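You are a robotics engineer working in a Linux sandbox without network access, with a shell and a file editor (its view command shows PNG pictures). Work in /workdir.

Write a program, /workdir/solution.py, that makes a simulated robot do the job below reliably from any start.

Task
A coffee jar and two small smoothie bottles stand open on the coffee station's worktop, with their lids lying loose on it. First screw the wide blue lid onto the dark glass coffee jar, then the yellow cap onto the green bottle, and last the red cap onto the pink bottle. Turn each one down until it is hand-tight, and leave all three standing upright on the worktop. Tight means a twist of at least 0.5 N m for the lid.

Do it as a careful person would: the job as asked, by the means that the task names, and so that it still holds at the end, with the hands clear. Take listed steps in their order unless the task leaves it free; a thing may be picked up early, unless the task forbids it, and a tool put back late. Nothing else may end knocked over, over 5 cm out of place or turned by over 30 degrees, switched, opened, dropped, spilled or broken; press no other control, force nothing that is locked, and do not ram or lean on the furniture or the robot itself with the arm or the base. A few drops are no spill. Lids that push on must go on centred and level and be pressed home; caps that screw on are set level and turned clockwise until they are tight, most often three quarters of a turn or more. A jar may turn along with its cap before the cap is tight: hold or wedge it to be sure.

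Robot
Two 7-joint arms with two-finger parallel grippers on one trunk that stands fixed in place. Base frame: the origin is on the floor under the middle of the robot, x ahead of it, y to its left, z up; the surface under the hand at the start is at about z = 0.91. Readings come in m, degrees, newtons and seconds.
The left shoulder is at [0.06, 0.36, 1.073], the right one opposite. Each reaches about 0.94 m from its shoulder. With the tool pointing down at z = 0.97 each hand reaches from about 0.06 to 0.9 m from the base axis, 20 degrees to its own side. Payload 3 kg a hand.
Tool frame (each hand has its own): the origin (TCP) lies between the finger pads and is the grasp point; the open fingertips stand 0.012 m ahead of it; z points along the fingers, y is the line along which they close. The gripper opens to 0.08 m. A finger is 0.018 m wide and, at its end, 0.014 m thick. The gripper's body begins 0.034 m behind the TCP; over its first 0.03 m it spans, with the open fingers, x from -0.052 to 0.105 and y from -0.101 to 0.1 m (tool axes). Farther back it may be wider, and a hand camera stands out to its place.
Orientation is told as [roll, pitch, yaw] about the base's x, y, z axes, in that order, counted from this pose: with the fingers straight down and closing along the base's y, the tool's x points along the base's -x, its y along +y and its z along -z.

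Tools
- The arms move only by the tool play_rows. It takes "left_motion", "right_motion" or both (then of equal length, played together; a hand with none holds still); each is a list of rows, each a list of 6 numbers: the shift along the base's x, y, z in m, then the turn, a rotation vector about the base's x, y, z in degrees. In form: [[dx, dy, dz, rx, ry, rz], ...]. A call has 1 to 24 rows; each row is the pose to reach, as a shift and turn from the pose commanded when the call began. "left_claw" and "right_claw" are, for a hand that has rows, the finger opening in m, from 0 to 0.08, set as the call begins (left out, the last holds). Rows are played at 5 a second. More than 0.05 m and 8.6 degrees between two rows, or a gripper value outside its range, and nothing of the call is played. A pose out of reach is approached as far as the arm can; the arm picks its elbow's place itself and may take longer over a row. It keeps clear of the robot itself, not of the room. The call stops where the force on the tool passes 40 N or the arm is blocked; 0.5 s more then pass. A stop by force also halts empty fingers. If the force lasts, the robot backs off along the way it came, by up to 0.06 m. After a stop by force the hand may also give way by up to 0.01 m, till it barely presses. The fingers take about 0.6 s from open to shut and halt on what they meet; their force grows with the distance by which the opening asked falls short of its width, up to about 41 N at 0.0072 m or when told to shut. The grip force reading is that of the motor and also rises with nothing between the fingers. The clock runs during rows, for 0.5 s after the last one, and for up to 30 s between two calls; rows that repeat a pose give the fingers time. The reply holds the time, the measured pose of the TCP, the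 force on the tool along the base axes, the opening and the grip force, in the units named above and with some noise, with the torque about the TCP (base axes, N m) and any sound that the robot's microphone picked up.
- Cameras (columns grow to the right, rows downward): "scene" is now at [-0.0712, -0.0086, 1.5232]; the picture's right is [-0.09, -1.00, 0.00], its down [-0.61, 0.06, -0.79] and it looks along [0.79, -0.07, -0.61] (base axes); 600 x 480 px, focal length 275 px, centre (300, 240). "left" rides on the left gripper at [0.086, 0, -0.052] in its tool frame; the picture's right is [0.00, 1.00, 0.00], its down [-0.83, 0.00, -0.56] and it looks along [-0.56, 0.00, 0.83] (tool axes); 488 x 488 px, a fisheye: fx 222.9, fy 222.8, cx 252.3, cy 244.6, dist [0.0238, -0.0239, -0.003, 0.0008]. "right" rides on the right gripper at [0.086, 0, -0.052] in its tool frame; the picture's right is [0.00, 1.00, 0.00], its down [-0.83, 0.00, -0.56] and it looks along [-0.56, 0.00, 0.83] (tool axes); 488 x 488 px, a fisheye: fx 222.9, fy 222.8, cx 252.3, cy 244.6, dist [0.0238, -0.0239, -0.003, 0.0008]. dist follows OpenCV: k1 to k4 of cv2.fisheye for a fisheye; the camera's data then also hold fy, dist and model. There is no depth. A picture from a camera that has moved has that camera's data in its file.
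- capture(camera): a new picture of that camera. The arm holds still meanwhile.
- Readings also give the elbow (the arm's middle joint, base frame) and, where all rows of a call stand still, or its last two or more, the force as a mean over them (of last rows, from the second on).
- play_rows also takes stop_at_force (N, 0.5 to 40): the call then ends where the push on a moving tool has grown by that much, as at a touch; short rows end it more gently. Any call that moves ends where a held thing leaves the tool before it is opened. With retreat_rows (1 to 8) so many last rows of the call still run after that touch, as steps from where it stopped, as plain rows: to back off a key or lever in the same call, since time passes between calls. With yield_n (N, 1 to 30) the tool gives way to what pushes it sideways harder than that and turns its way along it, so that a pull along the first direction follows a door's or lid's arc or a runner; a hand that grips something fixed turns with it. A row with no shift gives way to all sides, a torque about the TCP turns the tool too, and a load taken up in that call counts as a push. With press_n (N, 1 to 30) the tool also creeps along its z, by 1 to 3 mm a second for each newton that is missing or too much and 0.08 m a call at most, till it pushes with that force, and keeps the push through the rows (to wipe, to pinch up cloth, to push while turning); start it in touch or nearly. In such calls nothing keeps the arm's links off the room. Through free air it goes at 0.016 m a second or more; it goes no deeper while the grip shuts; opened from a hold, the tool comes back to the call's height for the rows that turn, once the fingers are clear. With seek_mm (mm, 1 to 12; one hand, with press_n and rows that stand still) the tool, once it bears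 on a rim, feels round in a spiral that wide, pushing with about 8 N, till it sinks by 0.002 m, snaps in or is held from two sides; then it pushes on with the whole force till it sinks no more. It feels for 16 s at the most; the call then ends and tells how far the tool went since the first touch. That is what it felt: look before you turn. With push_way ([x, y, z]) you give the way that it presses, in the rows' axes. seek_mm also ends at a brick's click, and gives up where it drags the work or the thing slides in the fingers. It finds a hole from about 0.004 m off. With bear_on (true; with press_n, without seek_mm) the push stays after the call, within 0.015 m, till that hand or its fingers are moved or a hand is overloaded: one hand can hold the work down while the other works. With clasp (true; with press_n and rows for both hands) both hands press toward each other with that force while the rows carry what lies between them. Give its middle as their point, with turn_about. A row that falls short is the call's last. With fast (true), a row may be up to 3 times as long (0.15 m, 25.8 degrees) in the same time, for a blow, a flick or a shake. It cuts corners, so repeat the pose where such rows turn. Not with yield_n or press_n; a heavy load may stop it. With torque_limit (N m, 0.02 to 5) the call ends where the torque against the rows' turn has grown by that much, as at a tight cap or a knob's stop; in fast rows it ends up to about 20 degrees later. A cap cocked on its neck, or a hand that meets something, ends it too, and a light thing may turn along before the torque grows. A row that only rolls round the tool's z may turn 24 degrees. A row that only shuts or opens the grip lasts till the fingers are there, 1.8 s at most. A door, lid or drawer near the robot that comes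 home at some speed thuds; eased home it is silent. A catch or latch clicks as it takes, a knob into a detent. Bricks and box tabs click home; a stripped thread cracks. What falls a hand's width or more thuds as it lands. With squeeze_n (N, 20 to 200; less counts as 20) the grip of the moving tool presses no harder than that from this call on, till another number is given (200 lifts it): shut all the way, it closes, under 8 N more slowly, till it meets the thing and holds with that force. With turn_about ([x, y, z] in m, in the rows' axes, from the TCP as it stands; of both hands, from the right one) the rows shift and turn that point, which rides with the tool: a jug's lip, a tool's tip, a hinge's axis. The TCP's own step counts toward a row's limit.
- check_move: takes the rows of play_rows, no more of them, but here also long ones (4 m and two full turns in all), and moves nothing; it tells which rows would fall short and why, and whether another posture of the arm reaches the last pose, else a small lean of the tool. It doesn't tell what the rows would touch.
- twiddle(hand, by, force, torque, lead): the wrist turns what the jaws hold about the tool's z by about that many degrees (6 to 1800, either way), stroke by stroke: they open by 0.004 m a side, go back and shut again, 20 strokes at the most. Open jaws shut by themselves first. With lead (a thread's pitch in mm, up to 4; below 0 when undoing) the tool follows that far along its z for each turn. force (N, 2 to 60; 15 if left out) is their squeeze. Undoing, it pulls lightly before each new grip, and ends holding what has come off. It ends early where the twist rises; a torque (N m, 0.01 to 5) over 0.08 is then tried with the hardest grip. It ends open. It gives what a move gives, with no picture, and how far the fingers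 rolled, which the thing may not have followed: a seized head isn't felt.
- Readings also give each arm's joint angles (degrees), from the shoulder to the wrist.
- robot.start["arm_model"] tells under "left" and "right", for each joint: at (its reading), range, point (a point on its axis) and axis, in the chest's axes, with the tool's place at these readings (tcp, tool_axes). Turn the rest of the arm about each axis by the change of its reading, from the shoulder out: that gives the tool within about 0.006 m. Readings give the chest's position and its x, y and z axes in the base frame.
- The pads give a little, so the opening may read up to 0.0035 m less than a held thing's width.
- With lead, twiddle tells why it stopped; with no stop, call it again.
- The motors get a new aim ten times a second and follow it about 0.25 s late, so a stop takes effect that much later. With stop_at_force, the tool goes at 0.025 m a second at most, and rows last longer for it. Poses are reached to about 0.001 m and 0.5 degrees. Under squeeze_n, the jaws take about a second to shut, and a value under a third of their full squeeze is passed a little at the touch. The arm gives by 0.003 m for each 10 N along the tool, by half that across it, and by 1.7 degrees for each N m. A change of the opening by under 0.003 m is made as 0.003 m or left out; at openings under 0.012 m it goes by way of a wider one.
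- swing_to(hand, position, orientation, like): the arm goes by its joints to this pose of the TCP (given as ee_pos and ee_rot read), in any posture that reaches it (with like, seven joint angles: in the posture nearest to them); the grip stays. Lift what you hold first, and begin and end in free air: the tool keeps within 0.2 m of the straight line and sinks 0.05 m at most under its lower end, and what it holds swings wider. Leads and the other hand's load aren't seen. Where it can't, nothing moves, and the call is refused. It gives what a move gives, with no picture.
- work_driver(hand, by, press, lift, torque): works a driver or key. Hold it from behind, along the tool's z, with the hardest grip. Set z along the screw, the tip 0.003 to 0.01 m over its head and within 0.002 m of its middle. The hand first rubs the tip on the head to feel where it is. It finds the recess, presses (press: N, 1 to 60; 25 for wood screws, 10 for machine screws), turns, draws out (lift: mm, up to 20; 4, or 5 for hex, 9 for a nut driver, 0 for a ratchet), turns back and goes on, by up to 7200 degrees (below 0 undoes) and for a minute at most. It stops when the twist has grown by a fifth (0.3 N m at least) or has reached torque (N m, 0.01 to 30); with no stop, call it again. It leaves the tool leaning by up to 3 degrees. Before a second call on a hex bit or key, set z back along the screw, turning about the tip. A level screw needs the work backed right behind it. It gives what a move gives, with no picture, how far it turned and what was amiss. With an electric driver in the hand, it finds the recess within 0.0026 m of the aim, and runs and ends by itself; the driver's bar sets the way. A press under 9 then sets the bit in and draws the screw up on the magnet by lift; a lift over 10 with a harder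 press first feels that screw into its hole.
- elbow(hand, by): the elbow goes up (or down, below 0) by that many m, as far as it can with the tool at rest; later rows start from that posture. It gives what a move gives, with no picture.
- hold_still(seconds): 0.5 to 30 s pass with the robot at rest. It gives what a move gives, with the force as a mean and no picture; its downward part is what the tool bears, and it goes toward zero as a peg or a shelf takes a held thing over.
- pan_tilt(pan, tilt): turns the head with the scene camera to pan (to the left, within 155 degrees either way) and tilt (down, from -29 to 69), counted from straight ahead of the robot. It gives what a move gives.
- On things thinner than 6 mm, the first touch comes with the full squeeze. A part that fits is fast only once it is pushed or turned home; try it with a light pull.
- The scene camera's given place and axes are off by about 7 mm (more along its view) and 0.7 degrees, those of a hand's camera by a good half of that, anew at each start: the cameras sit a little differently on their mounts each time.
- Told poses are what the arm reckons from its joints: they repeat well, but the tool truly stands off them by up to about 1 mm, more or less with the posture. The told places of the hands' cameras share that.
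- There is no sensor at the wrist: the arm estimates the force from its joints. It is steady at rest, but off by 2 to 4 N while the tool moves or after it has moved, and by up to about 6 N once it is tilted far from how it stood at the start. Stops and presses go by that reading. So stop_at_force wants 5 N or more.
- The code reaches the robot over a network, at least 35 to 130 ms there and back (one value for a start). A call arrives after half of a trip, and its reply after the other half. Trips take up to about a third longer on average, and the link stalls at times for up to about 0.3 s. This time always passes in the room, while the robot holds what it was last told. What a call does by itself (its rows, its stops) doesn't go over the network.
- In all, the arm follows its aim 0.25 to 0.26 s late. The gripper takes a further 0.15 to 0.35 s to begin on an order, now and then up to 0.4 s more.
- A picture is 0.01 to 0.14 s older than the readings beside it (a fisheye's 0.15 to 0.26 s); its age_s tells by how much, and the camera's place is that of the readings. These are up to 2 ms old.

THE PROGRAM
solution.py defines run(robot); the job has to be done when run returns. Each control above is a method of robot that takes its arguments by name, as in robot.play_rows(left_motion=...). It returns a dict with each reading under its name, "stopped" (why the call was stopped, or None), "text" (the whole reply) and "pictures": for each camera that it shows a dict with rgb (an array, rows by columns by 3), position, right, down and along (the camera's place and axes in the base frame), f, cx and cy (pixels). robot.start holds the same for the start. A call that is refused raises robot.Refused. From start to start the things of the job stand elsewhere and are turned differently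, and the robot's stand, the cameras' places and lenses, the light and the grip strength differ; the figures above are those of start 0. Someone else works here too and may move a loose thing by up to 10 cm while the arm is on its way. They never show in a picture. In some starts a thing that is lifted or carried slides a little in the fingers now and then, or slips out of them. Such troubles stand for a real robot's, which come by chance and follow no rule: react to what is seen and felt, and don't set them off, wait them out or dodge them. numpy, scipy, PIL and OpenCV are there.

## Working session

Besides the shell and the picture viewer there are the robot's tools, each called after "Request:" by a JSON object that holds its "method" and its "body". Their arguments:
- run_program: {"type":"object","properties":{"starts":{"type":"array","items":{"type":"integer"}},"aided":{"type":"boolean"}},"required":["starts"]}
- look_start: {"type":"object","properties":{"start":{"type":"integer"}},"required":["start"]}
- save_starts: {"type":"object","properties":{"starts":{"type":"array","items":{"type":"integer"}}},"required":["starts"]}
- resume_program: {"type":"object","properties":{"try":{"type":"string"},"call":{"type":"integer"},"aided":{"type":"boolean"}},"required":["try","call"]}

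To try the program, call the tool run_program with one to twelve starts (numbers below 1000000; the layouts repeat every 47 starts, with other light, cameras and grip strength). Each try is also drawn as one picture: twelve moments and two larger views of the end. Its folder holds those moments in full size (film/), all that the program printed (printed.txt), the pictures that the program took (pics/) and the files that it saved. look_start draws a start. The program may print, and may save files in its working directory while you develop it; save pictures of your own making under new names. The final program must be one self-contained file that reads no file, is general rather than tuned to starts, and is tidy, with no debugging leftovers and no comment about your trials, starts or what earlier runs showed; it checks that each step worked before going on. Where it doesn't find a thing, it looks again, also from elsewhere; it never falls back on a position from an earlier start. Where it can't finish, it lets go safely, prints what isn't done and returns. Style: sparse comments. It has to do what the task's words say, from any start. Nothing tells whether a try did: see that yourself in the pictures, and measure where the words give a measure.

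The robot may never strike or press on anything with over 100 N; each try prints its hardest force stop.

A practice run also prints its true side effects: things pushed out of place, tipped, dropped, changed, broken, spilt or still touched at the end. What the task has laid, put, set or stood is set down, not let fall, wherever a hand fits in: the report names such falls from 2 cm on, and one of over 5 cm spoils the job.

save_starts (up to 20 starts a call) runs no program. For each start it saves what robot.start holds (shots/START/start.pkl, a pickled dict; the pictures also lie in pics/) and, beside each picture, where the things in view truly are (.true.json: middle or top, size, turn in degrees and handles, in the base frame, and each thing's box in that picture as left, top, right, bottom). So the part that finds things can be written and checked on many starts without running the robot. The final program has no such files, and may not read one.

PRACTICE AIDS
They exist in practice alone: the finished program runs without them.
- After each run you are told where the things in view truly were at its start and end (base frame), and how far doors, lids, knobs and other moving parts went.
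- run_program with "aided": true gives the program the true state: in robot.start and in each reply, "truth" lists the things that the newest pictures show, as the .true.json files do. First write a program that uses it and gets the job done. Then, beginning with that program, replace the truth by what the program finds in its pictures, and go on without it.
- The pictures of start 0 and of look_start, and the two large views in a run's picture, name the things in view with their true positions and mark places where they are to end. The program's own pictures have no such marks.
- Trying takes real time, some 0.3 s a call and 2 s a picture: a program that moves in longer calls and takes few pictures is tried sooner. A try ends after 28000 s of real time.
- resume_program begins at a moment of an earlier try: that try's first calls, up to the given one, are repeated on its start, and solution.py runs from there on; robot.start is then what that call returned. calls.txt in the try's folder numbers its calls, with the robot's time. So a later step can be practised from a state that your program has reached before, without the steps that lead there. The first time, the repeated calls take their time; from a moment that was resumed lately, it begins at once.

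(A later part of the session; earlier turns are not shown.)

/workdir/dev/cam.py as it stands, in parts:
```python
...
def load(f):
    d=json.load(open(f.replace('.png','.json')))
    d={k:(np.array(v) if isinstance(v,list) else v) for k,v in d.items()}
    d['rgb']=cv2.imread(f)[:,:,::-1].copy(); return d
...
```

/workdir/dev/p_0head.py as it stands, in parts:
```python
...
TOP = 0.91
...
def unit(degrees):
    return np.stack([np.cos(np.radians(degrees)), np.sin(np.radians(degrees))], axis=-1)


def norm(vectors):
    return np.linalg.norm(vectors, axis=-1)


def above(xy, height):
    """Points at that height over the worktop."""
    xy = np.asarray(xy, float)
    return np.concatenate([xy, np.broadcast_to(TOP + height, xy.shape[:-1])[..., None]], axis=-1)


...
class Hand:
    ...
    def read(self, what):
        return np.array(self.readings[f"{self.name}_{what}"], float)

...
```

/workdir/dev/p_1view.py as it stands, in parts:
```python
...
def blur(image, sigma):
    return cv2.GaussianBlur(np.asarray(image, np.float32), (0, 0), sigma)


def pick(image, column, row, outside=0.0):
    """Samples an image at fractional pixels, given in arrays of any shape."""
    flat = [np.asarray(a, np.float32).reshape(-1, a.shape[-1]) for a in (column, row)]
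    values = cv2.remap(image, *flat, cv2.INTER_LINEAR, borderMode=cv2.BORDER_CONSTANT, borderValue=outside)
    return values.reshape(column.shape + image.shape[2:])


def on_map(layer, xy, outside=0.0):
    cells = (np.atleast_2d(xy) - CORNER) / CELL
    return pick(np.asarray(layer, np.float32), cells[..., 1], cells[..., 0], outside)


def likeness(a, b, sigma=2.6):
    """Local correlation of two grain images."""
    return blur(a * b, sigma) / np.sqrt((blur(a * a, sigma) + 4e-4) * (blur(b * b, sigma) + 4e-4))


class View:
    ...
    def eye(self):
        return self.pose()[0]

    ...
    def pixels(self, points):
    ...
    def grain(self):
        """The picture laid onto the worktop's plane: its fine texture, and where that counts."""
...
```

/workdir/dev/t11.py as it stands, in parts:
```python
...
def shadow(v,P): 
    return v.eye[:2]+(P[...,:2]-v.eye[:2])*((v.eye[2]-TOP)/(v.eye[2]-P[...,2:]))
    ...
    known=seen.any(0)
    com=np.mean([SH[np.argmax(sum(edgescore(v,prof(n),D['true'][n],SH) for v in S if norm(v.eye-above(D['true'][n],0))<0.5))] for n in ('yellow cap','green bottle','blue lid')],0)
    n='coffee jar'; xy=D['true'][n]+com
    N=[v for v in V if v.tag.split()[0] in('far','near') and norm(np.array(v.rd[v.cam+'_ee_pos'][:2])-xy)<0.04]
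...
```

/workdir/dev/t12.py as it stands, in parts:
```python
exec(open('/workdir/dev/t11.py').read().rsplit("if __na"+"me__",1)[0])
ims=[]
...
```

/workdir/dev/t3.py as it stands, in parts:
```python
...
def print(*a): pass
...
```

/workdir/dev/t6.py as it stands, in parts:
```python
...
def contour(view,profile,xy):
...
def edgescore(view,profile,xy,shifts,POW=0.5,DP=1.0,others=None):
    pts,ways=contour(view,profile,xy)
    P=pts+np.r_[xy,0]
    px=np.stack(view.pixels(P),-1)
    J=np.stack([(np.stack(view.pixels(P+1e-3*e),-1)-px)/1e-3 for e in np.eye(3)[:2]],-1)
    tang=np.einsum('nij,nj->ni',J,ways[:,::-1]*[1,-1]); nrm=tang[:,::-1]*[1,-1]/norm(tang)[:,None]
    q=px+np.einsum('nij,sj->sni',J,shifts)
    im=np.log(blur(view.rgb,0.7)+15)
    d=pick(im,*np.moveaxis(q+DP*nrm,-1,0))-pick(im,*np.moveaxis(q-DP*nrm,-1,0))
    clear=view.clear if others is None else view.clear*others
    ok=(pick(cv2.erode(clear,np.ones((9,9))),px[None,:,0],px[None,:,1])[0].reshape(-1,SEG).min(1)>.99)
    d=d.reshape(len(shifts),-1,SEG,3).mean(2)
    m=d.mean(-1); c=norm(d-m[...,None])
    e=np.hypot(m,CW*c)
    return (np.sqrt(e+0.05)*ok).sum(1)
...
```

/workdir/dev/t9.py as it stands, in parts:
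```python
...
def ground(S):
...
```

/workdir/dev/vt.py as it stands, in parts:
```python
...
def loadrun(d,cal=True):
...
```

```bash
cd /workdir
cat > dev/t13.py <<'E'
exec(open('/workdir/dev/t11.py').read().rsplit("if __na"+"me__",1)[0])
import os
if os.path.exists('/tmp/jar.pkl'): DATA=pickle.load(open('/tmp/jar.pkl','rb'))
else:
  DATA=[]
  for d in RUNS:
    D,m,V=loadrun(d)
    S=[v for v in V if v.tag in('start','survey')]
    like,seen,ref,rough=ground(S); known=seen.any(0)
    com=np.mean([SH[np.argmax(sum(edgescore(v,prof(n),D['true'][n],SH) for v in S if norm(v.eye-above(D['true'][n],0))<0.5))] for n in ('yellow cap','green bottle','blue lid')],0)
    xy=D['true']['coffee jar']+com
    N=[v for v in V if v.tag.endswith('coffee jar')]
    G=[np.clip(v.grain()[0],-.1,.1) for v in S]; W=np.clip((like-.3)/.5,.02,1)
    for v in S+N:
        gr,valid=v.grain(); gr=np.clip(gr,-.1,.1)
        if v in S:
            k=S.index(v); oth=[j for j in range(len(S)) if j!=k]
            r=(np.array(G)[oth]*W[oth]).sum(0)/(W[oth].sum(0)+.2); kn=seen[oth].any(0)
        else: r,kn=ref,known; v.light=S[-1].light
        v.gr,v.ref,v.kn=gr.astype(np.float32),r.astype(np.float32),valid&kn
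        v.truth=v.rd=None
    DATA.append((xy,[v for v in S if norm(v.eye-above(xy,0.1))<0.45],N,D['true']))
  pickle.dump(DATA,open('/tmp/jar.pkl','wb'))
g=np.arange(-.008,.00801,.0005); SH=np.stack(np.meshgrid(g,g,indexing='ij'),-1).reshape(-1,2)
JP=prof('coffee jar')
def setup(v,xy):
    pts,ways=contour(v,JP,xy); P=pts+np.r_[xy,0]
    px=np.stack(v.pixels(P),-1)
    J=np.stack([(np.stack(v.pixels(P+1e-3*e),-1)-px)/1e-3 for e in np.eye(3)[:2]],-1)
    tang=np.einsum('nij,nj->ni',J,ways[:,::-1]*[1,-1]); tang/=norm(tang)[:,None]; nrm=tang[:,::-1]*[1,-1]
    nrm*=np.sign((nrm*np.einsum('nij,nj->ni',J,ways)).sum(1))[:,None]
    q=px+np.einsum('nij,sj->sni',J,SH)
    ok=pick(cv2.erode(v.clear,np.ones((9,9))),px[None,:,0],px[None,:,1])[0]>.99
    return P,ways,q,tang,nrm,ok,1/norm(np.einsum('nij,nj->ni',J,ways))
def at(im,q): return pick(im,q[...,0],q[...,1])
def M_orient(v,xy,sig=.8,offs=(0,)):
    P,ways,q,t,n,ok,mpp=setup(v,xy)
    im=np.log(blur(v.rgb.mean(2),sig)+10); gx,gy=cv2.Sobel(im,-1,1,0)/8,cv2.Sobel(im,-1,0,1)/8
    e=gx*gx+gy*gy+0.03**2
    T=np.dstack([(gx*gx-gy*gy)/e,2*gx*gy/e]); n2=np.c_[n[:,0]**2-n[:,1]**2,2*n[:,0]*n[:,1]]
    return sum(((at(T,q+n*(o/mpp)[:,None])*n2).sum(-1)*ok).sum(1) for o in offs)/len(offs)
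def M_like(v,xy,s=2,D=(.002,.005)):
    P,ways,q,t,n,ok,mpp=setup(v,xy); G=shadow(v,P); k=((v.eye[2]-TOP)/(v.eye[2]-P[:,2]))[:,None]
    w=(on_map(blur(v.kn,1.5),G+ways*k*.008)[0]>.9)&(on_map(blur(v.kn,1.5),G-ways*k*.008)[0]>.9)&ok
    L=likeness(v.gr,v.ref,s); Q=G+SH[:,None]*k
    return sum((on_map(L,Q+d*ways*k)-on_map(L,Q-d*ways*k))*w for d in D).sum(1)/len(D)
def M_var(v,xy,D=(.0015,.003)):
    P,ways,q,t,n,ok,mpp=setup(v,xy)
    im=np.log(blur(v.rgb.mean(2),.8)+10); f=lambda o:np.log(abs(at(im,o+1.5*t)-at(im,o-1.5*t))+0.04)
    return sum(((f(q+n*(d/mpp)[:,None])-f(q-n*(d/mpp)[:,None]))*ok).sum(1) for d in D)/len(D)
def M_rot(v,xy):
    z=np.arange(.085,.166,.0007); r=np.interp(z,*JP); a=np.degrees(np.arctan2(*(v.eye[:2]-xy)[::-1]))
    P=np.concatenate([xy+r[:,None,None]*unit(a+np.linspace(-75,75,31)),np.broadcast_to(TOP+z[:,None,None],(len(z),31,1))],-1).reshape(-1,3)
    px=np.stack(v.pixels(P),-1); J=np.stack([(np.stack(v.pixels(P+1e-3*e),-1)-px)/1e-3 for e in np.eye(3)[:2]],-1)
    q=px+np.einsum('nij,sj->sni',J,SH); im=np.log(blur(v.rgb.mean(2),.7)+10); im=np.clip(im-blur(im,2.5),-.15,.15)*v.clear
    return 3e3*(at(im,q).reshape(len(SH),len(z),31).mean(2)**2).sum(1)/mpp_(v,xy)
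def mpp_(v,xy): return (norm(v.eye-above(xy,.13))/.15)
MEAS={'seg':lambda v,xy:10*edgescore(v,JP,xy,SH),'or0':M_orient,'or-':lambda v,xy:M_orient(v,xy,offs=(0,-.001,-.002,-.003)),'or1.2':lambda v,xy:M_orient(v,xy,1.3,(0,-.0015,-.003)),'like':M_like,'var':M_var,'var2':lambda v,xy:M_var(v,xy,(.001,.002,.003,.004,.005)),'rot':M_rot}
R={k:[[sum(f(v,xy) for v in W) for W in (S,N[:1],N[1:2])] for xy,S,N,T in DATA] for k,f in MEAS.items()}
pickle.dump(R,open('/tmp/jarR.pkl','wb'))
def rep(name,A):
    a=np.array([[SH[np.argmax(s)] for s in row] for row in A]).reshape(len(A),-1)*1000
    print('%-18s'%name,'mean',a.mean(0).round(1),'sd',a.std(0).round(1),'max',abs(a).max(0), 'contrast',np.mean([r[0].max()-np.median(r[0]) for r in A]).round())
for k in R: rep(k,np.array(R[k]))
for c in (('or-','var2'),('or-','like'),('or-','var2','like'),('or-','var2','like','rot'),('or-','rot'),('or-','var2','seg')): rep('+'.join(c),sum(np.array(R[k]) for k in c))
E
time python dev/t13.py
```

```text
seg                mean [ 0.4 -0.7  1.5  0.9 -0.3  0.6] sd [2.1 1.6 2.1 1.8 2.  1.1] max [4.  3.  4.5 4.  3.5 2.5] contrast 74.0
or0                mean [ 0.1 -0.3  2.1  1.6  0.   1.2] sd [2.4 1.3 2.1 1.  1.3 0.7] max [5.  2.5 5.  3.5 2.5 2.5] contrast 205.0
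or-                mean [ 0.3 -0.1  1.3  1.6  0.1  1.3] sd [1.3 1.  2.4 0.8 1.6 1. ] max [2.5 1.5 5.5 3.  3.  3. ] contrast 191.0
or1.2              mean [ 0.7 -0.1  1.8  1.6  0.4  1.4] sd [1.5 1.3 2.5 1.  1.9 0.8] max [2.5 2.  6.5 3.5 4.  2.5] contrast 163.0
like               mean [-0.6 -1.9 -8.  -8.  -8.  -8. ] sd [2.9 3.9 0.  0.  0.  0. ] max [8. 8. 8. 8. 8. 8.] contrast 45.0
var                mean [-0.8 -0.1 -2.2  2.2 -1.7  0.4] sd [1.6 2.  2.5 2.4 3.8 3.8] max [3.5 5.  7.  7.5 6.5 7.5] contrast 145.0
var2               mean [-0.9 -0.2 -2.1  1.6 -2.7  0.7] sd [1.5 1.5 1.8 2.8 4.1 2.4] max [3.  3.5 5.  7.5 7.5 6.5] contrast 127.0
rot                mean [-0.4  0.6  1.6  0.8  1.4  0.9] sd [3.  3.6 2.3 1.  1.1 0.5] max [6.  7.  5.  2.5 3.5 1.5] contrast 396.0
or-+var2           mean [-0.3  0.4 -1.1  1.9 -1.8  0.9] sd [1.3 0.7 1.7 1.9 1.1 0.5] max [3.  1.  3.5 6.5 3.5 2. ] contrast 309.0
or-+like           mean [ 0.2 -0.2  1.3  1.6  0.1  1.3] sd [1.1 0.8 2.4 0.8 1.6 1. ] max [2.  1.5 5.5 3.  3.  3. ] contrast 231.0
or-+var2+like      mean [-0.5  0.3 -1.1  1.9 -1.8  0.9] sd [0.8 0.7 1.7 1.9 1.1 0.5] max [2.  1.  3.5 6.5 3.5 2. ] contrast 348.0
or-+var2+like+rot  mean [-0.3 -0.4  0.6  0.7  0.3  0.9] sd [2.1 1.9 1.8 1.  1.6 0.5] max [3.5 4.5 4.5 2.5 3.5 1.5] contrast 609.0
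or-+rot            mean [-0.3 -0.4  0.9  0.8  1.2  0.9] sd [2.5 2.3 1.9 1.  1.1 0.5] max [4.5 5.  5.  2.5 3.5 1.5] contrast 499.0
or-+var2+seg       mean [-0.5  0.1 -0.7  1.4 -2.1  0.7] sd [1.  0.7 1.6 1.8 0.9 0.6] max [2.  1.  3.  5.  3.5 1.5] contrast 374.0
real	0m47.222s
user	0m47.706s
sys	0m3.064s
```

```bash
cd /workdir && ls dev runs && cat dev/build.py && cat dev/p_0head.py
```

```text
dev:
base.py
build.py
cam.py
d_log.py
d_trutheyes.py
e1.py
e2.py
e3.py
e4.py
e5.py
e6.py
ikt.py
lay.py
log.py
m.png
m2.png
mont.py
mont2.py
o1.txt
o2.txt
p_0head.py
p_1view.py
p_2plan.py
p_4job.py
plan.py
show.py
t1.py
t10.py
t11.py
t12.py
t13.py
t2.py
t3.py
t4.py
t5.py
t6.py
t7.py
t8.py
t9.py
truthmap.py
vt.py
x1.py
x2.py
x3.py

runs:
004_start3
005_start30
006_start30
007_start30
008_start25
009_start25
009_start30
010_start1
010_start14
010_start17
010_start2
010_start28
010_start29
010_start3
010_start9
011_start3
012_start3
013_start3
014_start25
014_start3
015_start25
015_start3
016_start3
017_start25
018_start3
019_start25
019_start3
020_start1
020_start25
020_start3
020_start30
021_start1
022_start1
import sys,re
mode=sys.argv[1]
parts={'aided':['p_0head','p_1view','p_2plan','truthmap','d_trutheyes','p_4job','d_log'],
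       'dev':['p_0head','p_1view','p_2plan','p_3eyes','p_4job','d_log'],
       'final':['p_0head','p_1view','p_2plan','p_3eyes','p_4job']}[mode]+sys.argv[2:]
s=''.join(open(f'/workdir/dev/{p}.py').read() for p in parts)
if mode=='final': s=''.join(l for l in s.splitlines(True) if not l.rstrip().endswith('#D'))
compile(s,'solution.py','exec'); open('/workdir/solution.py','w').write(s); print(len(s.splitlines()),'lines')
"""Screws the lid onto the coffee jar and the caps onto the two smoothie bottles.

Each vessel is brought to a clear spot near the worktop's front edge. There one hand sets the cap
on and turns it, while the other holds the vessel from the side and feels the twist.
"""
import itertools
import warnings
from collections import namedtuple

import cv2
import numpy as np
from scipy import sparse
from scipy.optimize import least_squares
from scipy.sparse.csgraph import dijkstra
from scipy.spatial.transform import Rotation

TOP = 0.91
OPEN = 0.08
SIDE = {"left": 1, "right": -1}
TOOL_DOWN = np.diag([-1.0, 1.0, -1.0])
UP = np.array([0.0, 0.0, 1.0])

# tiers: stacked cylinders (radius, top); grip: height of a grip from above; width: the opening there
Shape = namedtuple("Shape", "tiers grip width")
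JAR = Shape(((0.040, 0.125), (0.031, 0.163)), 0.152, 0.060)
BOTTLE = Shape(((0.028, 0.11), (0.021, 0.148)), 0.146, 0.034)
LID = Shape(((0.033, 0.026),), 0.018, 0.0652)
CAP = Shape(((0.0205, 0.015),), 0.0138, 0.0394)
SHUT_JAR = Shape(((0.040, 0.125), (0.033, 0.167)), 0.159, 0.0652)
SHUT_BOTTLE = Shape(((0.028, 0.11), (0.021, 0.152)), 0.148, 0.0394)

# waist: the opening in the side grip; back: how far before the axis that grip is; sink: from rim to thread
Fit = namedtuple("Fit", "shut waist back sink")
FITS = {**dict.fromkeys((JAR, SHUT_JAR), Fit(SHUT_JAR, 0.0734, 0.008, 0.0193)),
        **dict.fromkeys((BOTTLE, SHUT_BOTTLE), Fit(SHUT_BOTTLE, 0.0526, 0.002, 0.0083))}
HOLD_HEIGHT = 0.062


class Setback(Exception):
    """A step did not work; the job goes on from a fresh look."""


class Thing:
    def __init__(self, name, shape):
        self.name, self.shape, self.xy = name, shape, None

    @property
    def radius(self):
        return self.shape.tiers[0][0]

    @property
    def height(self):
        return self.shape.tiers[-1][1]


def turn(vector):
    return cv2.Rodrigues(np.radians(np.asarray(vector, float)))[0]


def turn_between(start, end):
    return np.degrees(Rotation.from_matrix(end @ start.T).as_rotvec())


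def downward(yaw, lean=0.0):
    """Fingers down; with lean they point that far away from the camera's side."""
    return turn([0, 0, yaw]) @ turn([0, -lean, 0]) @ TOOL_DOWN


def level(heading):
    """Fingers level along the heading, camera on top."""
    return downward(heading, 90) @ turn([0, 0, 180])


def unit(degrees):
    return np.stack([np.cos(np.radians(degrees)), np.sin(np.radians(degrees))], axis=-1)


def norm(vectors):
    return np.linalg.norm(vectors, axis=-1)


def above(xy, height):
    """Points at that height over the worktop."""
    xy = np.asarray(xy, float)
    return np.concatenate([xy, np.broadcast_to(TOP + height, xy.shape[:-1])[..., None]], axis=-1)


def spanned(*ends):
    """Points on the edges of a convex body with rectangular ends (x from, x to, y from, y to, z)."""
    corners = np.array([(x, y, end[4]) for end in ends for x in end[:2] for y in end[2:4]])
    a, b = np.triu_indices(len(corners), 1)
    return np.linspace(corners[a], corners[b], 24).reshape(-1, 3)


def gripper(opening):
    """The gripper as convex parts in the tool frame."""
    inner = opening / 2
    finger = spanned((-0.009, 0.009, inner, inner + 0.014, 0.012), (-0.012, 0.012, inner, inner + 0.045, -0.034))
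    body = spanned((-0.052, 0.105, -0.101, 0.101, -0.034), (-0.052, 0.105, -0.101, 0.101, -0.13))
    return [body, finger, finger * [1, -1, 1]]


class Chain:
    """Kinematics of one arm."""

    def __init__(self, start, name):
        model = start["arm_model"][name]
        chest = np.array(start["chest axes"], float).T
        origin = np.array(start["chest position"], float)
        self.zero = np.array(model["at"], float)
        self.limits = np.array(model["range"], float)
        self.points = np.array(model["point"]) @ chest.T + origin
        self.axes = np.array(model["axis"]) @ chest.T
        self.axes /= norm(self.axes)[:, None]
        self.tcp = chest @ model["tcp"] + origin
        self.tool = chest @ np.array(model["tool_axes"]).T
        self.shoulder = self.points[0]

    def forward(self, joints):
        rot, shift, points, axes = np.eye(3), np.zeros(3), [], []
        for point, axis, angle in zip(self.points, self.axes, joints - self.zero):
            point, axis = rot @ point + shift, rot @ axis
            step = turn(axis * angle)
            rot, shift = step @ rot, step @ (shift - point) + point
            points.append(point)
            axes.append(axis)
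        return rot @ self.tcp + shift, rot @ self.tool, np.array(points), np.array(axes)

    def inverse(self, pos, rot, seed, margin=8):
        joints = np.array(seed, float)
        for _ in range(80):
            tcp, tool, points, axes = self.forward(joints)
            error = np.r_[pos - tcp, 0.3 * cv2.Rodrigues(rot @ tool.T)[0].ravel()]
            if norm(error) < 5e-4:
                return joints
            jac = np.vstack([np.cross(axes, tcp - points).T, 0.3 * axes.T])
            step = np.degrees(jac.T @ np.linalg.solve(jac @ jac.T + 4e-4 * np.eye(6), error))
            joints = np.clip(joints + step * min(1, 15 / np.abs(step).max()),
                             self.limits[:, 0] + margin, self.limits[:, 1] - margin)
        return None

    def slack(self, pos, rot):
        """How much farther the arm could stretch with the tool at these places."""
        to_flange = pos - 0.207 * rot[:, 2] - self.shoulder
        along = to_flange @ rot[:, 2]
        across = np.sqrt(np.maximum(norm(to_flange) ** 2 - along ** 2, 0))
        return 0.718 - np.hypot(along, across - 0.088)


class Hand:
    """One arm with its gripper; the readings are shared by both."""

    def __init__(self, robot, readings, name):
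        self.robot, self.readings, self.name = robot, readings, name
        self.side = SIDE[name]
        self.chain = Chain(robot.start, name)

    def read(self, what):
        return np.array(self.readings[f"{self.name}_{what}"], float)

    @property
    def pos(self):
        return self.read("ee_pos")

    @property
    def rot(self):
        return Rotation.from_euler("xyz", self.read("ee_rot"), degrees=True).as_matrix() @ TOOL_DOWN

    @property
    def width(self):
        return float(self.read("gripper_width"))

    def play(self, rows, claw=None, **options):
        options[f"{self.name}_motion"] = np.asarray(rows, float).tolist()
        if claw is not None:
            options[f"{self.name}_claw"] = float(claw)
        self.readings.update(self.robot.play_rows(**options))
        return self.readings["stopped"]

    def follow(self, poses, step=0.035, claw=None, **options):
        """Goes through the poses on straight lines; returns why it was stopped, if it was."""
        rows, (pos, rot) = [], (self.pos, self.rot)
        for goal, attitude in poses:
            twist = turn_between(rot, attitude)
            count = max(1, int(np.ceil(max(norm(goal - pos) / step, norm(twist) / 7.5))))
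            rows += [(pos + (goal - pos) * k / count, turn(twist * k / count) @ rot) for k in range(1, count + 1)]
            pos, rot = goal, attitude
        for part in np.array_split(np.arange(len(rows)), int(np.ceil(len(rows) / 22))):
            pos, rot, (goal, attitude) = self.pos, self.rot, rows[part[-1]]
            stopped = self.play([np.r_[rows[k][0] - pos, turn_between(rot, rows[k][1])] for k in part], claw, **options)
            if stopped:
                return stopped
            if norm(goal - self.pos) > 0.008 or norm(turn_between(self.rot, attitude)) > 4:
                return "the arm fell short"
        return None

    def go(self, pos, rot=None, **options):
        return self.follow([(np.asarray(pos, float), self.rot if rot is None else rot)], **options)

    def feel(self, pos, rot=None, step=0.005, force=7):
        """A slow move that ends at a touch."""
        return self.go(pos, rot, step=step, stop_at_force=force)

    def settle(self, pos, rot):
        for _ in range(4):
            if norm(pos - self.pos) < 0.0004 and norm(turn_between(self.rot, rot)) < 0.3:
                break
            self.go(pos, rot)

    def grip(self, opening, **options):
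        self.play(np.zeros((5, 6)), opening, **options)
        return self.width

    def swing(self, pos, rot, seed):
        joints = self.chain.inverse(pos, rot, seed)
        if joints is None:
            raise Setback(f"the {self.name} arm has no posture for its next pose")
        with warnings.catch_warnings():
            warnings.simplefilter("ignore")
            angles = Rotation.from_matrix(rot @ TOOL_DOWN).as_euler("xyz", degrees=True)
        self.readings.update(self.robot.swing_to(hand=self.name, position=pos.tolist(), orientation=angles.tolist(),
                                                 like=joints.tolist()))
        return self.readings["stopped"]
```

```bash
cd /workdir && cat dev/p_1view.py && cat dev/p_2plan.py
```

```text
CELL = 0.002
GRID_X, GRID_Y = np.meshgrid(np.arange(0.36, 1.1, CELL), np.arange(-0.6, 0.6, CELL), indexing="ij")
GRID = np.dstack([GRID_X, GRID_Y])
CORNER = GRID[0, 0]


def blur(image, sigma):
    return cv2.GaussianBlur(np.asarray(image, np.float32), (0, 0), sigma)


def pick(image, column, row, outside=0.0):
    """Samples an image at fractional pixels, given in arrays of any shape."""
    flat = [np.asarray(a, np.float32).reshape(-1, a.shape[-1]) for a in (column, row)]
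    values = cv2.remap(image, *flat, cv2.INTER_LINEAR, borderMode=cv2.BORDER_CONSTANT, borderValue=outside)
    return values.reshape(column.shape + image.shape[2:])


def on_map(layer, xy, outside=0.0):
    cells = (np.atleast_2d(xy) - CORNER) / CELL
    return pick(np.asarray(layer, np.float32), cells[..., 1], cells[..., 0], outside)


def likeness(a, b, sigma=2.6):
    """Local correlation of two grain images."""
    return blur(a * b, sigma) / np.sqrt((blur(a * a, sigma) + 4e-4) * (blur(b * b, sigma) + 4e-4))


class View:
    """A picture of a hand camera. The mount holds that camera's six corrections."""

    def __init__(self, picture, mount, hand):
        self.data, self.mount = picture, mount
        self.rgb = np.asarray(picture["rgb"], np.float32)
        self.told = np.array([picture["right"], picture["down"], picture["along"]], float)
        self.lens = np.array([picture["f"], picture["fy"]], float)
        self.centre = np.array([picture["cx"], picture["cy"]], float)
        rows, columns = np.indices(self.rgb.shape[:2])
        self.clear = (np.hypot(columns - self.centre[0], rows - self.centre[1]) < 0.485 * len(rows)).astype(np.float32)
        palm = np.column_stack(self.pixels(hand.pos + [[0.036, y, -0.034] for y in np.linspace(-0.3, 0.3, 99)] @ hand.rot.T))
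        self.clear[rows > np.interp(columns, *palm.T)] = 0
        inner = hand.width / 2 - 0.003
        for side in (1, -1):
            finger = spanned((-0.013, 0.013, inner, inner + 0.022, 0.015), (-0.016, 0.02, inner, inner + 0.05, -0.034))
            self.clear *= 1 - self.cover(hand.pos + finger * [1, side, 1] @ hand.rot.T)

    def pose(self, mount=None):
        mount = self.mount if mount is None else mount
        return self.data["position"] + mount[3:] @ self.told, turn(mount[:3]) @ self.told

    @property
    def eye(self):
        return self.pose()[0]

    def bend(self, angle):
        return angle * np.polyval([*self.data["dist"][::-1], 1], angle * angle)

    def pixels(self, points):
        eye, axes = self.pose()
        local = (points - eye) @ axes.T
        radius = np.hypot(local[..., 0], local[..., 1]) + 1e-9
        angle = np.arctan2(radius, local[..., 2])
        scale = np.where(angle < 1.4, self.bend(angle), angle) / radius
        return (self.centre[0] + self.lens[0] * scale * local[..., 0],
                self.centre[1] + self.lens[1] * scale * local[..., 1])

    def sample(self, image, points):
        return pick(image, *self.pixels(points))

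    def cover(self, points):
        """The pixels of the convex body spanned by the points."""
        corners = np.round(np.column_stack(self.pixels(points.reshape(-1, 3)))).astype(np.int32)
        return cv2.fillConvexPoly(np.zeros(self.rgb.shape[:2], np.float32), cv2.convexHull(corners), 1.0)

    def grain(self):
        """The picture laid onto the worktop's plane: its fine texture, and where that counts."""
        points, height = above(GRID, 0), self.eye[2] - TOP
        columns, rows = self.pixels(points)
        grey = np.log(pick(blur(self.rgb.mean(axis=2), float(np.clip(0.16 / height, 0.5, 1.5))), columns, rows) + 8)
        valid = (pick(self.clear, columns, rows) > 0.99) & (norm(points - self.eye) ** 2 < 1.25 * height)
        fine, coarse = (blur(grey * valid, sigma) / (blur(valid, sigma) + 1e-6) for sigma in (0.9, 2.8))
        return np.clip(fine - coarse, -0.25, 0.25) * valid, valid


def match_patches(a, b, search):
    """Map places of the patches of a, and where each is found in b."""
    half, pairs = 10, []
    both = cv2.erode((a[1] & b[1]).astype(np.uint8), np.ones((2 * half + 1,) * 2, np.uint8))
    edge = half + search
    for i in range(edge, len(both) - edge, 18):
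        for j in edge + 18 * np.flatnonzero(both[i, edge:-edge:18]):
            patch = a[0][i - half:i + half + 1, j - half:j + half + 1]
            if cv2.cornerMinEigenVal(patch, 15)[half, half] < 1e-4:
                continue
            fit = cv2.matchTemplate(b[0][i - edge:i + edge + 1, j - edge:j + edge + 1], patch, cv2.TM_CCOEFF_NORMED)
            _, best, _, (v, u) = cv2.minMaxLoc(fit)
            if best > 0.7 and 0 < u < 2 * search and 0 < v < 2 * search:
                lines = fit[u - 1:u + 2, v], fit[u, v - 1:v + 2]
                fine = [0.5 * (low - high) / (low + high - 2 * mid - 1e-9) for low, mid, high in lines]
                pairs.append([GRID[i, j], GRID[i, j] + CELL * (np.array([u, v]) - search + fine)])
    return np.array(pairs).reshape(-1, 2, 2)


def calibrate(views, mounts):
    """Corrects the two mounts in place so that all views agree on the worktop."""
    owners = [int(view.mount is mounts[1]) for view in views]
    for search, scale in ((10, 0.003), (3, 0.0008)):
        grains, rays, seen_by = [view.grain() for view in views], [], []
        for both in itertools.combinations(range(len(views)), 2):
            pairs = above(match_patches(grains[both[0]], grains[both[1]], search), 0)
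            rays.append(np.stack([(pairs[:, k] - views[n].eye) @ views[n].pose()[1].T for k, n in enumerate(both)], axis=1))
            seen_by.append(np.tile(both, (len(pairs), 1)))
        rays, seen_by = np.concatenate(rays), np.concatenate(seen_by)
        if len(rays) < 100:
            raise Setback("the pictures show too little of the worktop")

        def misfit(x):
            poses = [view.pose(x.reshape(2, 6)[k]) for view, k in zip(views, owners)]
            eyes, axes = (np.array(part)[seen_by] for part in zip(*poses))
            ways = np.einsum("nki,nkij->nkj", rays, axes)
            hits = eyes[..., :2] + ways[..., :2] * ((TOP - eyes[..., 2]) / ways[..., 2])[..., None]
            return np.r_[(hits[:, 0] - hits[:, 1]).ravel() / scale, x / spread]

        spread = np.tile(np.repeat([1, 0.01], 3), 2)
        mounts[0][:], mounts[1][:] = least_squares(misfit, np.ravel(mounts), loss="cauchy", x_scale=spread, max_nfev=25).x.reshape(2, 6)
    calibrate.res = misfit(np.ravel(mounts))[:-12] * scale #D


STEP = 2 * CELL
PLAN = GRID[::2, ::2]
LEVELS = np.array([0.002, 0.015, 0.026, 0.07, 0.11, 0.125, 0.152, 0.167, 0.2, 0.24])
SPAN = 52
LIFT = 0.006
Route = namedtuple("Route", "hand rot outline costs before")
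Carry = namedtuple("Carry", "thing hand rot path")
Plan = namedtuple("Plan", "cost carry turner holder yaw sweeps")


def cell(xy):
    return tuple(np.clip(np.round((xy - CORNER) / STEP).astype(int), 0, np.array(PLAN.shape[:2]) - 1))


def halo(gap):
    """The price of coming that near to a thing."""
    return np.where(gap < 0.002, 30, 3 * np.clip(1 - (gap - 0.002) / 0.018, 0, 1) ** 2).astype(np.float32)


def spread(layer, kernel):
    return np.maximum(cv2.filter2D(layer, -1, kernel, borderType=cv2.BORDER_REPLICATE), 0)


def outline(parts):
    """For each level, the ground covered by what reaches down to it; the TCP is over the middle."""
    kernels = np.zeros((len(LEVELS), 2 * SPAN + 1, 2 * SPAN + 1), np.float32)
    for kernel, height in zip(kernels, LEVELS):
        for points in parts:
            low = points[points[:, 2] < height + 0.005]
            if len(low):
                cv2.fillConvexPoly(kernel, cv2.convexHull(np.round(low[:, 1::-1] / STEP).astype(np.int32) + SPAN), 1.0)
    return kernels


def posed(rot, height, opening):
    return [points @ rot.T + UP * height for points in gripper(opening)]


def wide(shape):
    """The opening with which the fingers come down round a thing."""
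    return min(OPEN, shape.width + 0.028)


def grip_height(shape, rot):
    return max(shape.grip, 0.0138 + 0.009 * norm(rot[:2, 2]))


def travel_height(rot):
    return 0.197 - min(points[:, 2].min() for points in posed(rot, 0, OPEN))


class Planner:
    """Chooses grips, places and paths from the things' places and a map of how high the rest may be."""

    def __init__(self, hands, things, hull, edge):
        self.hands, self.things, self.edge = hands, things, edge
        self.rest = np.array([blur(hull[::2, ::2] > below, 1.0) for below in np.r_[0, LEVELS[:-1]]])
        self.near = {thing: self.around(thing) for thing in things}
        self.holding = outline([points - [back, 0, 0] for points in posed(level(0), HOLD_HEIGHT, OPEN)
                                for back in (0.002, 0.06, 0.12)])
        self.turning = outline([points for yaw in range(-90, 91, 15) for points in posed(downward(yaw), 0.146, OPEN)])

    @staticmethod
    def around(thing):
        distance = norm(PLAN - thing.xy)
        radii = [next((radius for radius, top in thing.shape.tiers if top > below), -1) for below in np.r_[0, LEVELS[:-1]]]
        return np.array([halo(distance - radius) for radius in radii])

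    def layers(self, absent):
        return self.rest + sum(self.near[thing] for thing in self.things if thing not in absent)

    @staticmethod
    def risk(layers, kernels):
        return np.max([spread(layer, kernel) for layer, kernel in zip(layers, kernels) if kernel.any()], axis=0)

    @staticmethod
    def window(layers, xy):
        i, j = cell(xy)
        return np.pad(layers, ((0, 0), (SPAN, SPAN), (SPAN, SPAN)), "edge")[:, i:i + 2 * SPAN + 1, j:j + 2 * SPAN + 1]

    @staticmethod
    def in_way(thing, kernels, path):
        """For each place of the thing, its risk to an outline that moves along the path."""
        marks = np.zeros(PLAN.shape[:2], np.float32)
        marks[tuple(np.transpose([cell(xy) for xy in path]))] = 1
        distance = STEP * np.hypot(*np.indices((33, 33)) - 16)
        swept = [spread(marks, kernels[np.searchsorted(LEVELS, top)][::-1, ::-1].copy()) > 0.5 for _, top in thing.shape.tiers]
        return np.max([spread(np.float32(ground), halo(distance - radius))
                       for ground, (radius, _) in zip(swept, thing.shape.tiers)], axis=0)

    @staticmethod
    def reaches(hand, xy, rot, height):
        slack = [hand.chain.slack(above(xy, z), rot) for z in (height, travel_height(rot))]
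        return np.minimum(*slack) > 0.008

    def grips(self, hand, thing, layers, leans):
        """Grips from above, as (cost, yaw, lean, outline), best first."""
        window, found = self.window(layers, thing.xy), []
        for yaw, lean in itertools.product(-hand.side * np.arange(-60, 121, 15), leans):
            rot = downward(yaw, lean)
            height = grip_height(thing.shape, rot)
            if self.reaches(hand, thing.xy, rot, height):
                kernels = outline(posed(rot, height, wide(thing.shape)))
                cost = 3 * (window * kernels).sum(axis=(1, 2)).max() + 0.2 * lean + 0.03 * abs(yaw)
                found.append((cost, yaw, lean, kernels))
        return sorted(found, key=lambda grip: grip[0])

    def routes(self, thing, absent):
        """The cost of carrying the thing to each place, for the best grips of both hands."""
        layers, found = self.layers([thing, *absent]), []
        disc = np.c_[thing.radius * unit(np.arange(0, 360, 10)), np.zeros(36)]
        for hand in self.hands:
            grips = self.grips(hand, thing, layers, (0, 10, 20, 30, 40) if thing.height > 0.1 else (0, 10, 20))
            upright = [grip for grip in grips if grip[2] < grips[0][2] or abs(grip[1] - grips[0][1]) > 40]
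            for cost, yaw, lean, _ in grips[:1] + upright[:1]:
                rot = downward(yaw, lean)
                height = grip_height(thing.shape, rot)
                kernels = outline(posed(rot, height, wide(thing.shape)) + [disc])
                risk = self.risk(layers, kernels) + 1e4 * ~self.reaches(hand, PLAN, rot, height)
                costs, before = cheapest(risk, cell(thing.xy))
                found.append(Route(hand, rot, kernels, cost + costs + 3 * risk, before))
        return found

    @staticmethod
    def carry(thing, route, goal):
        path = [np.ravel_multi_index(goal, PLAN.shape[:2])]
        while route.before[path[-1]] >= 0:
            path.append(route.before[path[-1]])
        return Carry(thing, route.hand, route.rot, PLAN.reshape(-1, 2)[path[::-1]])

    def work(self, vessel, cap, absent):
        """The best way to close the vessel if the absent things were not there."""
        layers, routes = self.layers([vessel, *absent]), self.routes(vessel, absent)
        if not routes:
            return Plan(np.inf, *[None] * 5)
        depth = PLAN[..., 0] - self.edge
        room = (3 * self.risk(layers[1:], self.holding[1:]) + 3 * self.risk(layers, self.turning)
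                + 2e3 * np.clip(0.062 - depth, 0, None) + 1e4 * ((depth < 0.05) | (depth > 0.115)))
        fetch = np.min([route.costs for route in routes], axis=0)
        fetch[cell(vessel.xy)] = -20
        best = Plan(np.inf, *[None] * 5)
        for turner, holder in itertools.permutations(self.hands):
            able = (self.reaches(turner, PLAN, TOOL_DOWN, 0.15) & (holder.side * PLAN[..., 1] < 0.12)
                    & (holder.chain.slack(above(PLAN, HOLD_HEIGHT), level(0)) > 0.04))
            picks = self.grips(turner, cap, self.layers([vessel, cap, *absent]), [0])
            for cost, yaw, _, kernels in picks if cap in self.things and cap not in absent else [(0, 0, 0, 0 * self.turning)]:
                total = fetch + room + 1e4 * ~able + cost + 3 * self.in_way(vessel, kernels, [cap.xy])
                spot = np.unravel_index(np.argmin(total), total.shape)
                if total[spot] < best.cost:
                    route = min(routes, key=lambda route: route.costs[spot])
                    carry = self.carry(vessel, route, spot)
                    sweeps = [(route.outline, carry.path), (self.holding, carry.path[-1:]),
                              (self.turning, carry.path[-1:]), (kernels, [cap.xy])]
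                    best = Plan(total[spot], carry, turner, holder, yaw, sweeps)
        return best

    def clear_away(self, thing, plan, cap):
        """The cost and the carry that take the thing out of the plan's way."""
        depth = PLAN[..., 0] - self.edge
        price = 3 * sum(self.in_way(thing, kernels, path) for kernels, path in plan.sweeps) + 1e4 * (depth < 0.055)
        price += 400 * np.clip(0.16 - depth if thing.height > 0.1 else depth - 0.08, 0, None)
        for other in self.things:
            if other is not thing:
                price += 600 * np.clip(0.12 - norm(PLAN - other.xy), 0, None)
        if thing is cap:
            vessel, layers, picks = plan.carry.thing, self.layers([plan.carry.thing, cap]), []
            moved = Thing(vessel.name, vessel.shape)
            moved.xy = plan.carry.path[-1]
            for yaw in -plan.turner.side * np.arange(-45, 121, 45):
                picks.append(self.risk(layers + self.around(moved), outline(posed(downward(yaw), cap.shape.grip, wide(cap.shape)))))
            price += 3 * np.min(picks, axis=0) + 1e4 * ~self.reaches(plan.turner, PLAN, TOOL_DOWN, cap.shape.grip)
        options = [(np.inf, None)]
        for route in self.routes(thing, []):
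            total = route.costs + price
            spot = np.unravel_index(np.argmin(total), total.shape)
            options.append((total[spot], self.carry(thing, route, spot)))
        return min(options, key=lambda option: option[0])

    def next_step(self, vessel, cap):
        """A plan for closing the vessel, and the carry that must first make room for it, if any."""
        plan = self.work(vessel, cap, [])
        best = (plan.cost, plan, None)
        others = [thing for thing in self.things if thing is not vessel]
        for count in (1, 2):
            for absent in itertools.combinations(others, count):
                if best[0] < 200 * count:
                    break
                plan = self.work(vessel, cap, absent)
                if plan.cost + 150 * count < best[0]:
                    cost, carry = min((self.clear_away(thing, plan, cap) for thing in absent), key=lambda option: option[0])
                    best = min(best, (plan.cost + (150 + cost) * count, plan, carry), key=lambda option: option[0])
        print("   plan", vessel.name, round(best[0]), best[2] and (best[2].thing.name, best[2].path[-1].round(3))) #D
        if best[0] > 5000:
            raise Setback(f"no safe way to close the {vessel.name} was found")
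        return best[1:]


def cheapest(risk, start):
    """Path costs from the start to every cell, and each cell's forerunner."""
    index = np.arange(risk.size).reshape(risk.shape)
    links = [(index[:-1], index[1:], 1), (index[:, :-1], index[:, 1:], 1),
             (index[:-1, :-1], index[1:, 1:], 1.414), (index[:-1, 1:], index[1:, :-1], 1.414)]
    a, b, length = (np.concatenate([np.broadcast_to(link[k], link[0].shape).ravel() for link in links]) for k in range(3))
    weights = length * (0.3 + 0.25 * (risk.ravel()[a] + risk.ravel()[b]))
    costs, before = dijkstra(sparse.csr_matrix((weights, (a, b)), (risk.size,) * 2), directed=False,
                             indices=index[start], return_predecessors=True)
    return costs.reshape(risk.shape), before
```

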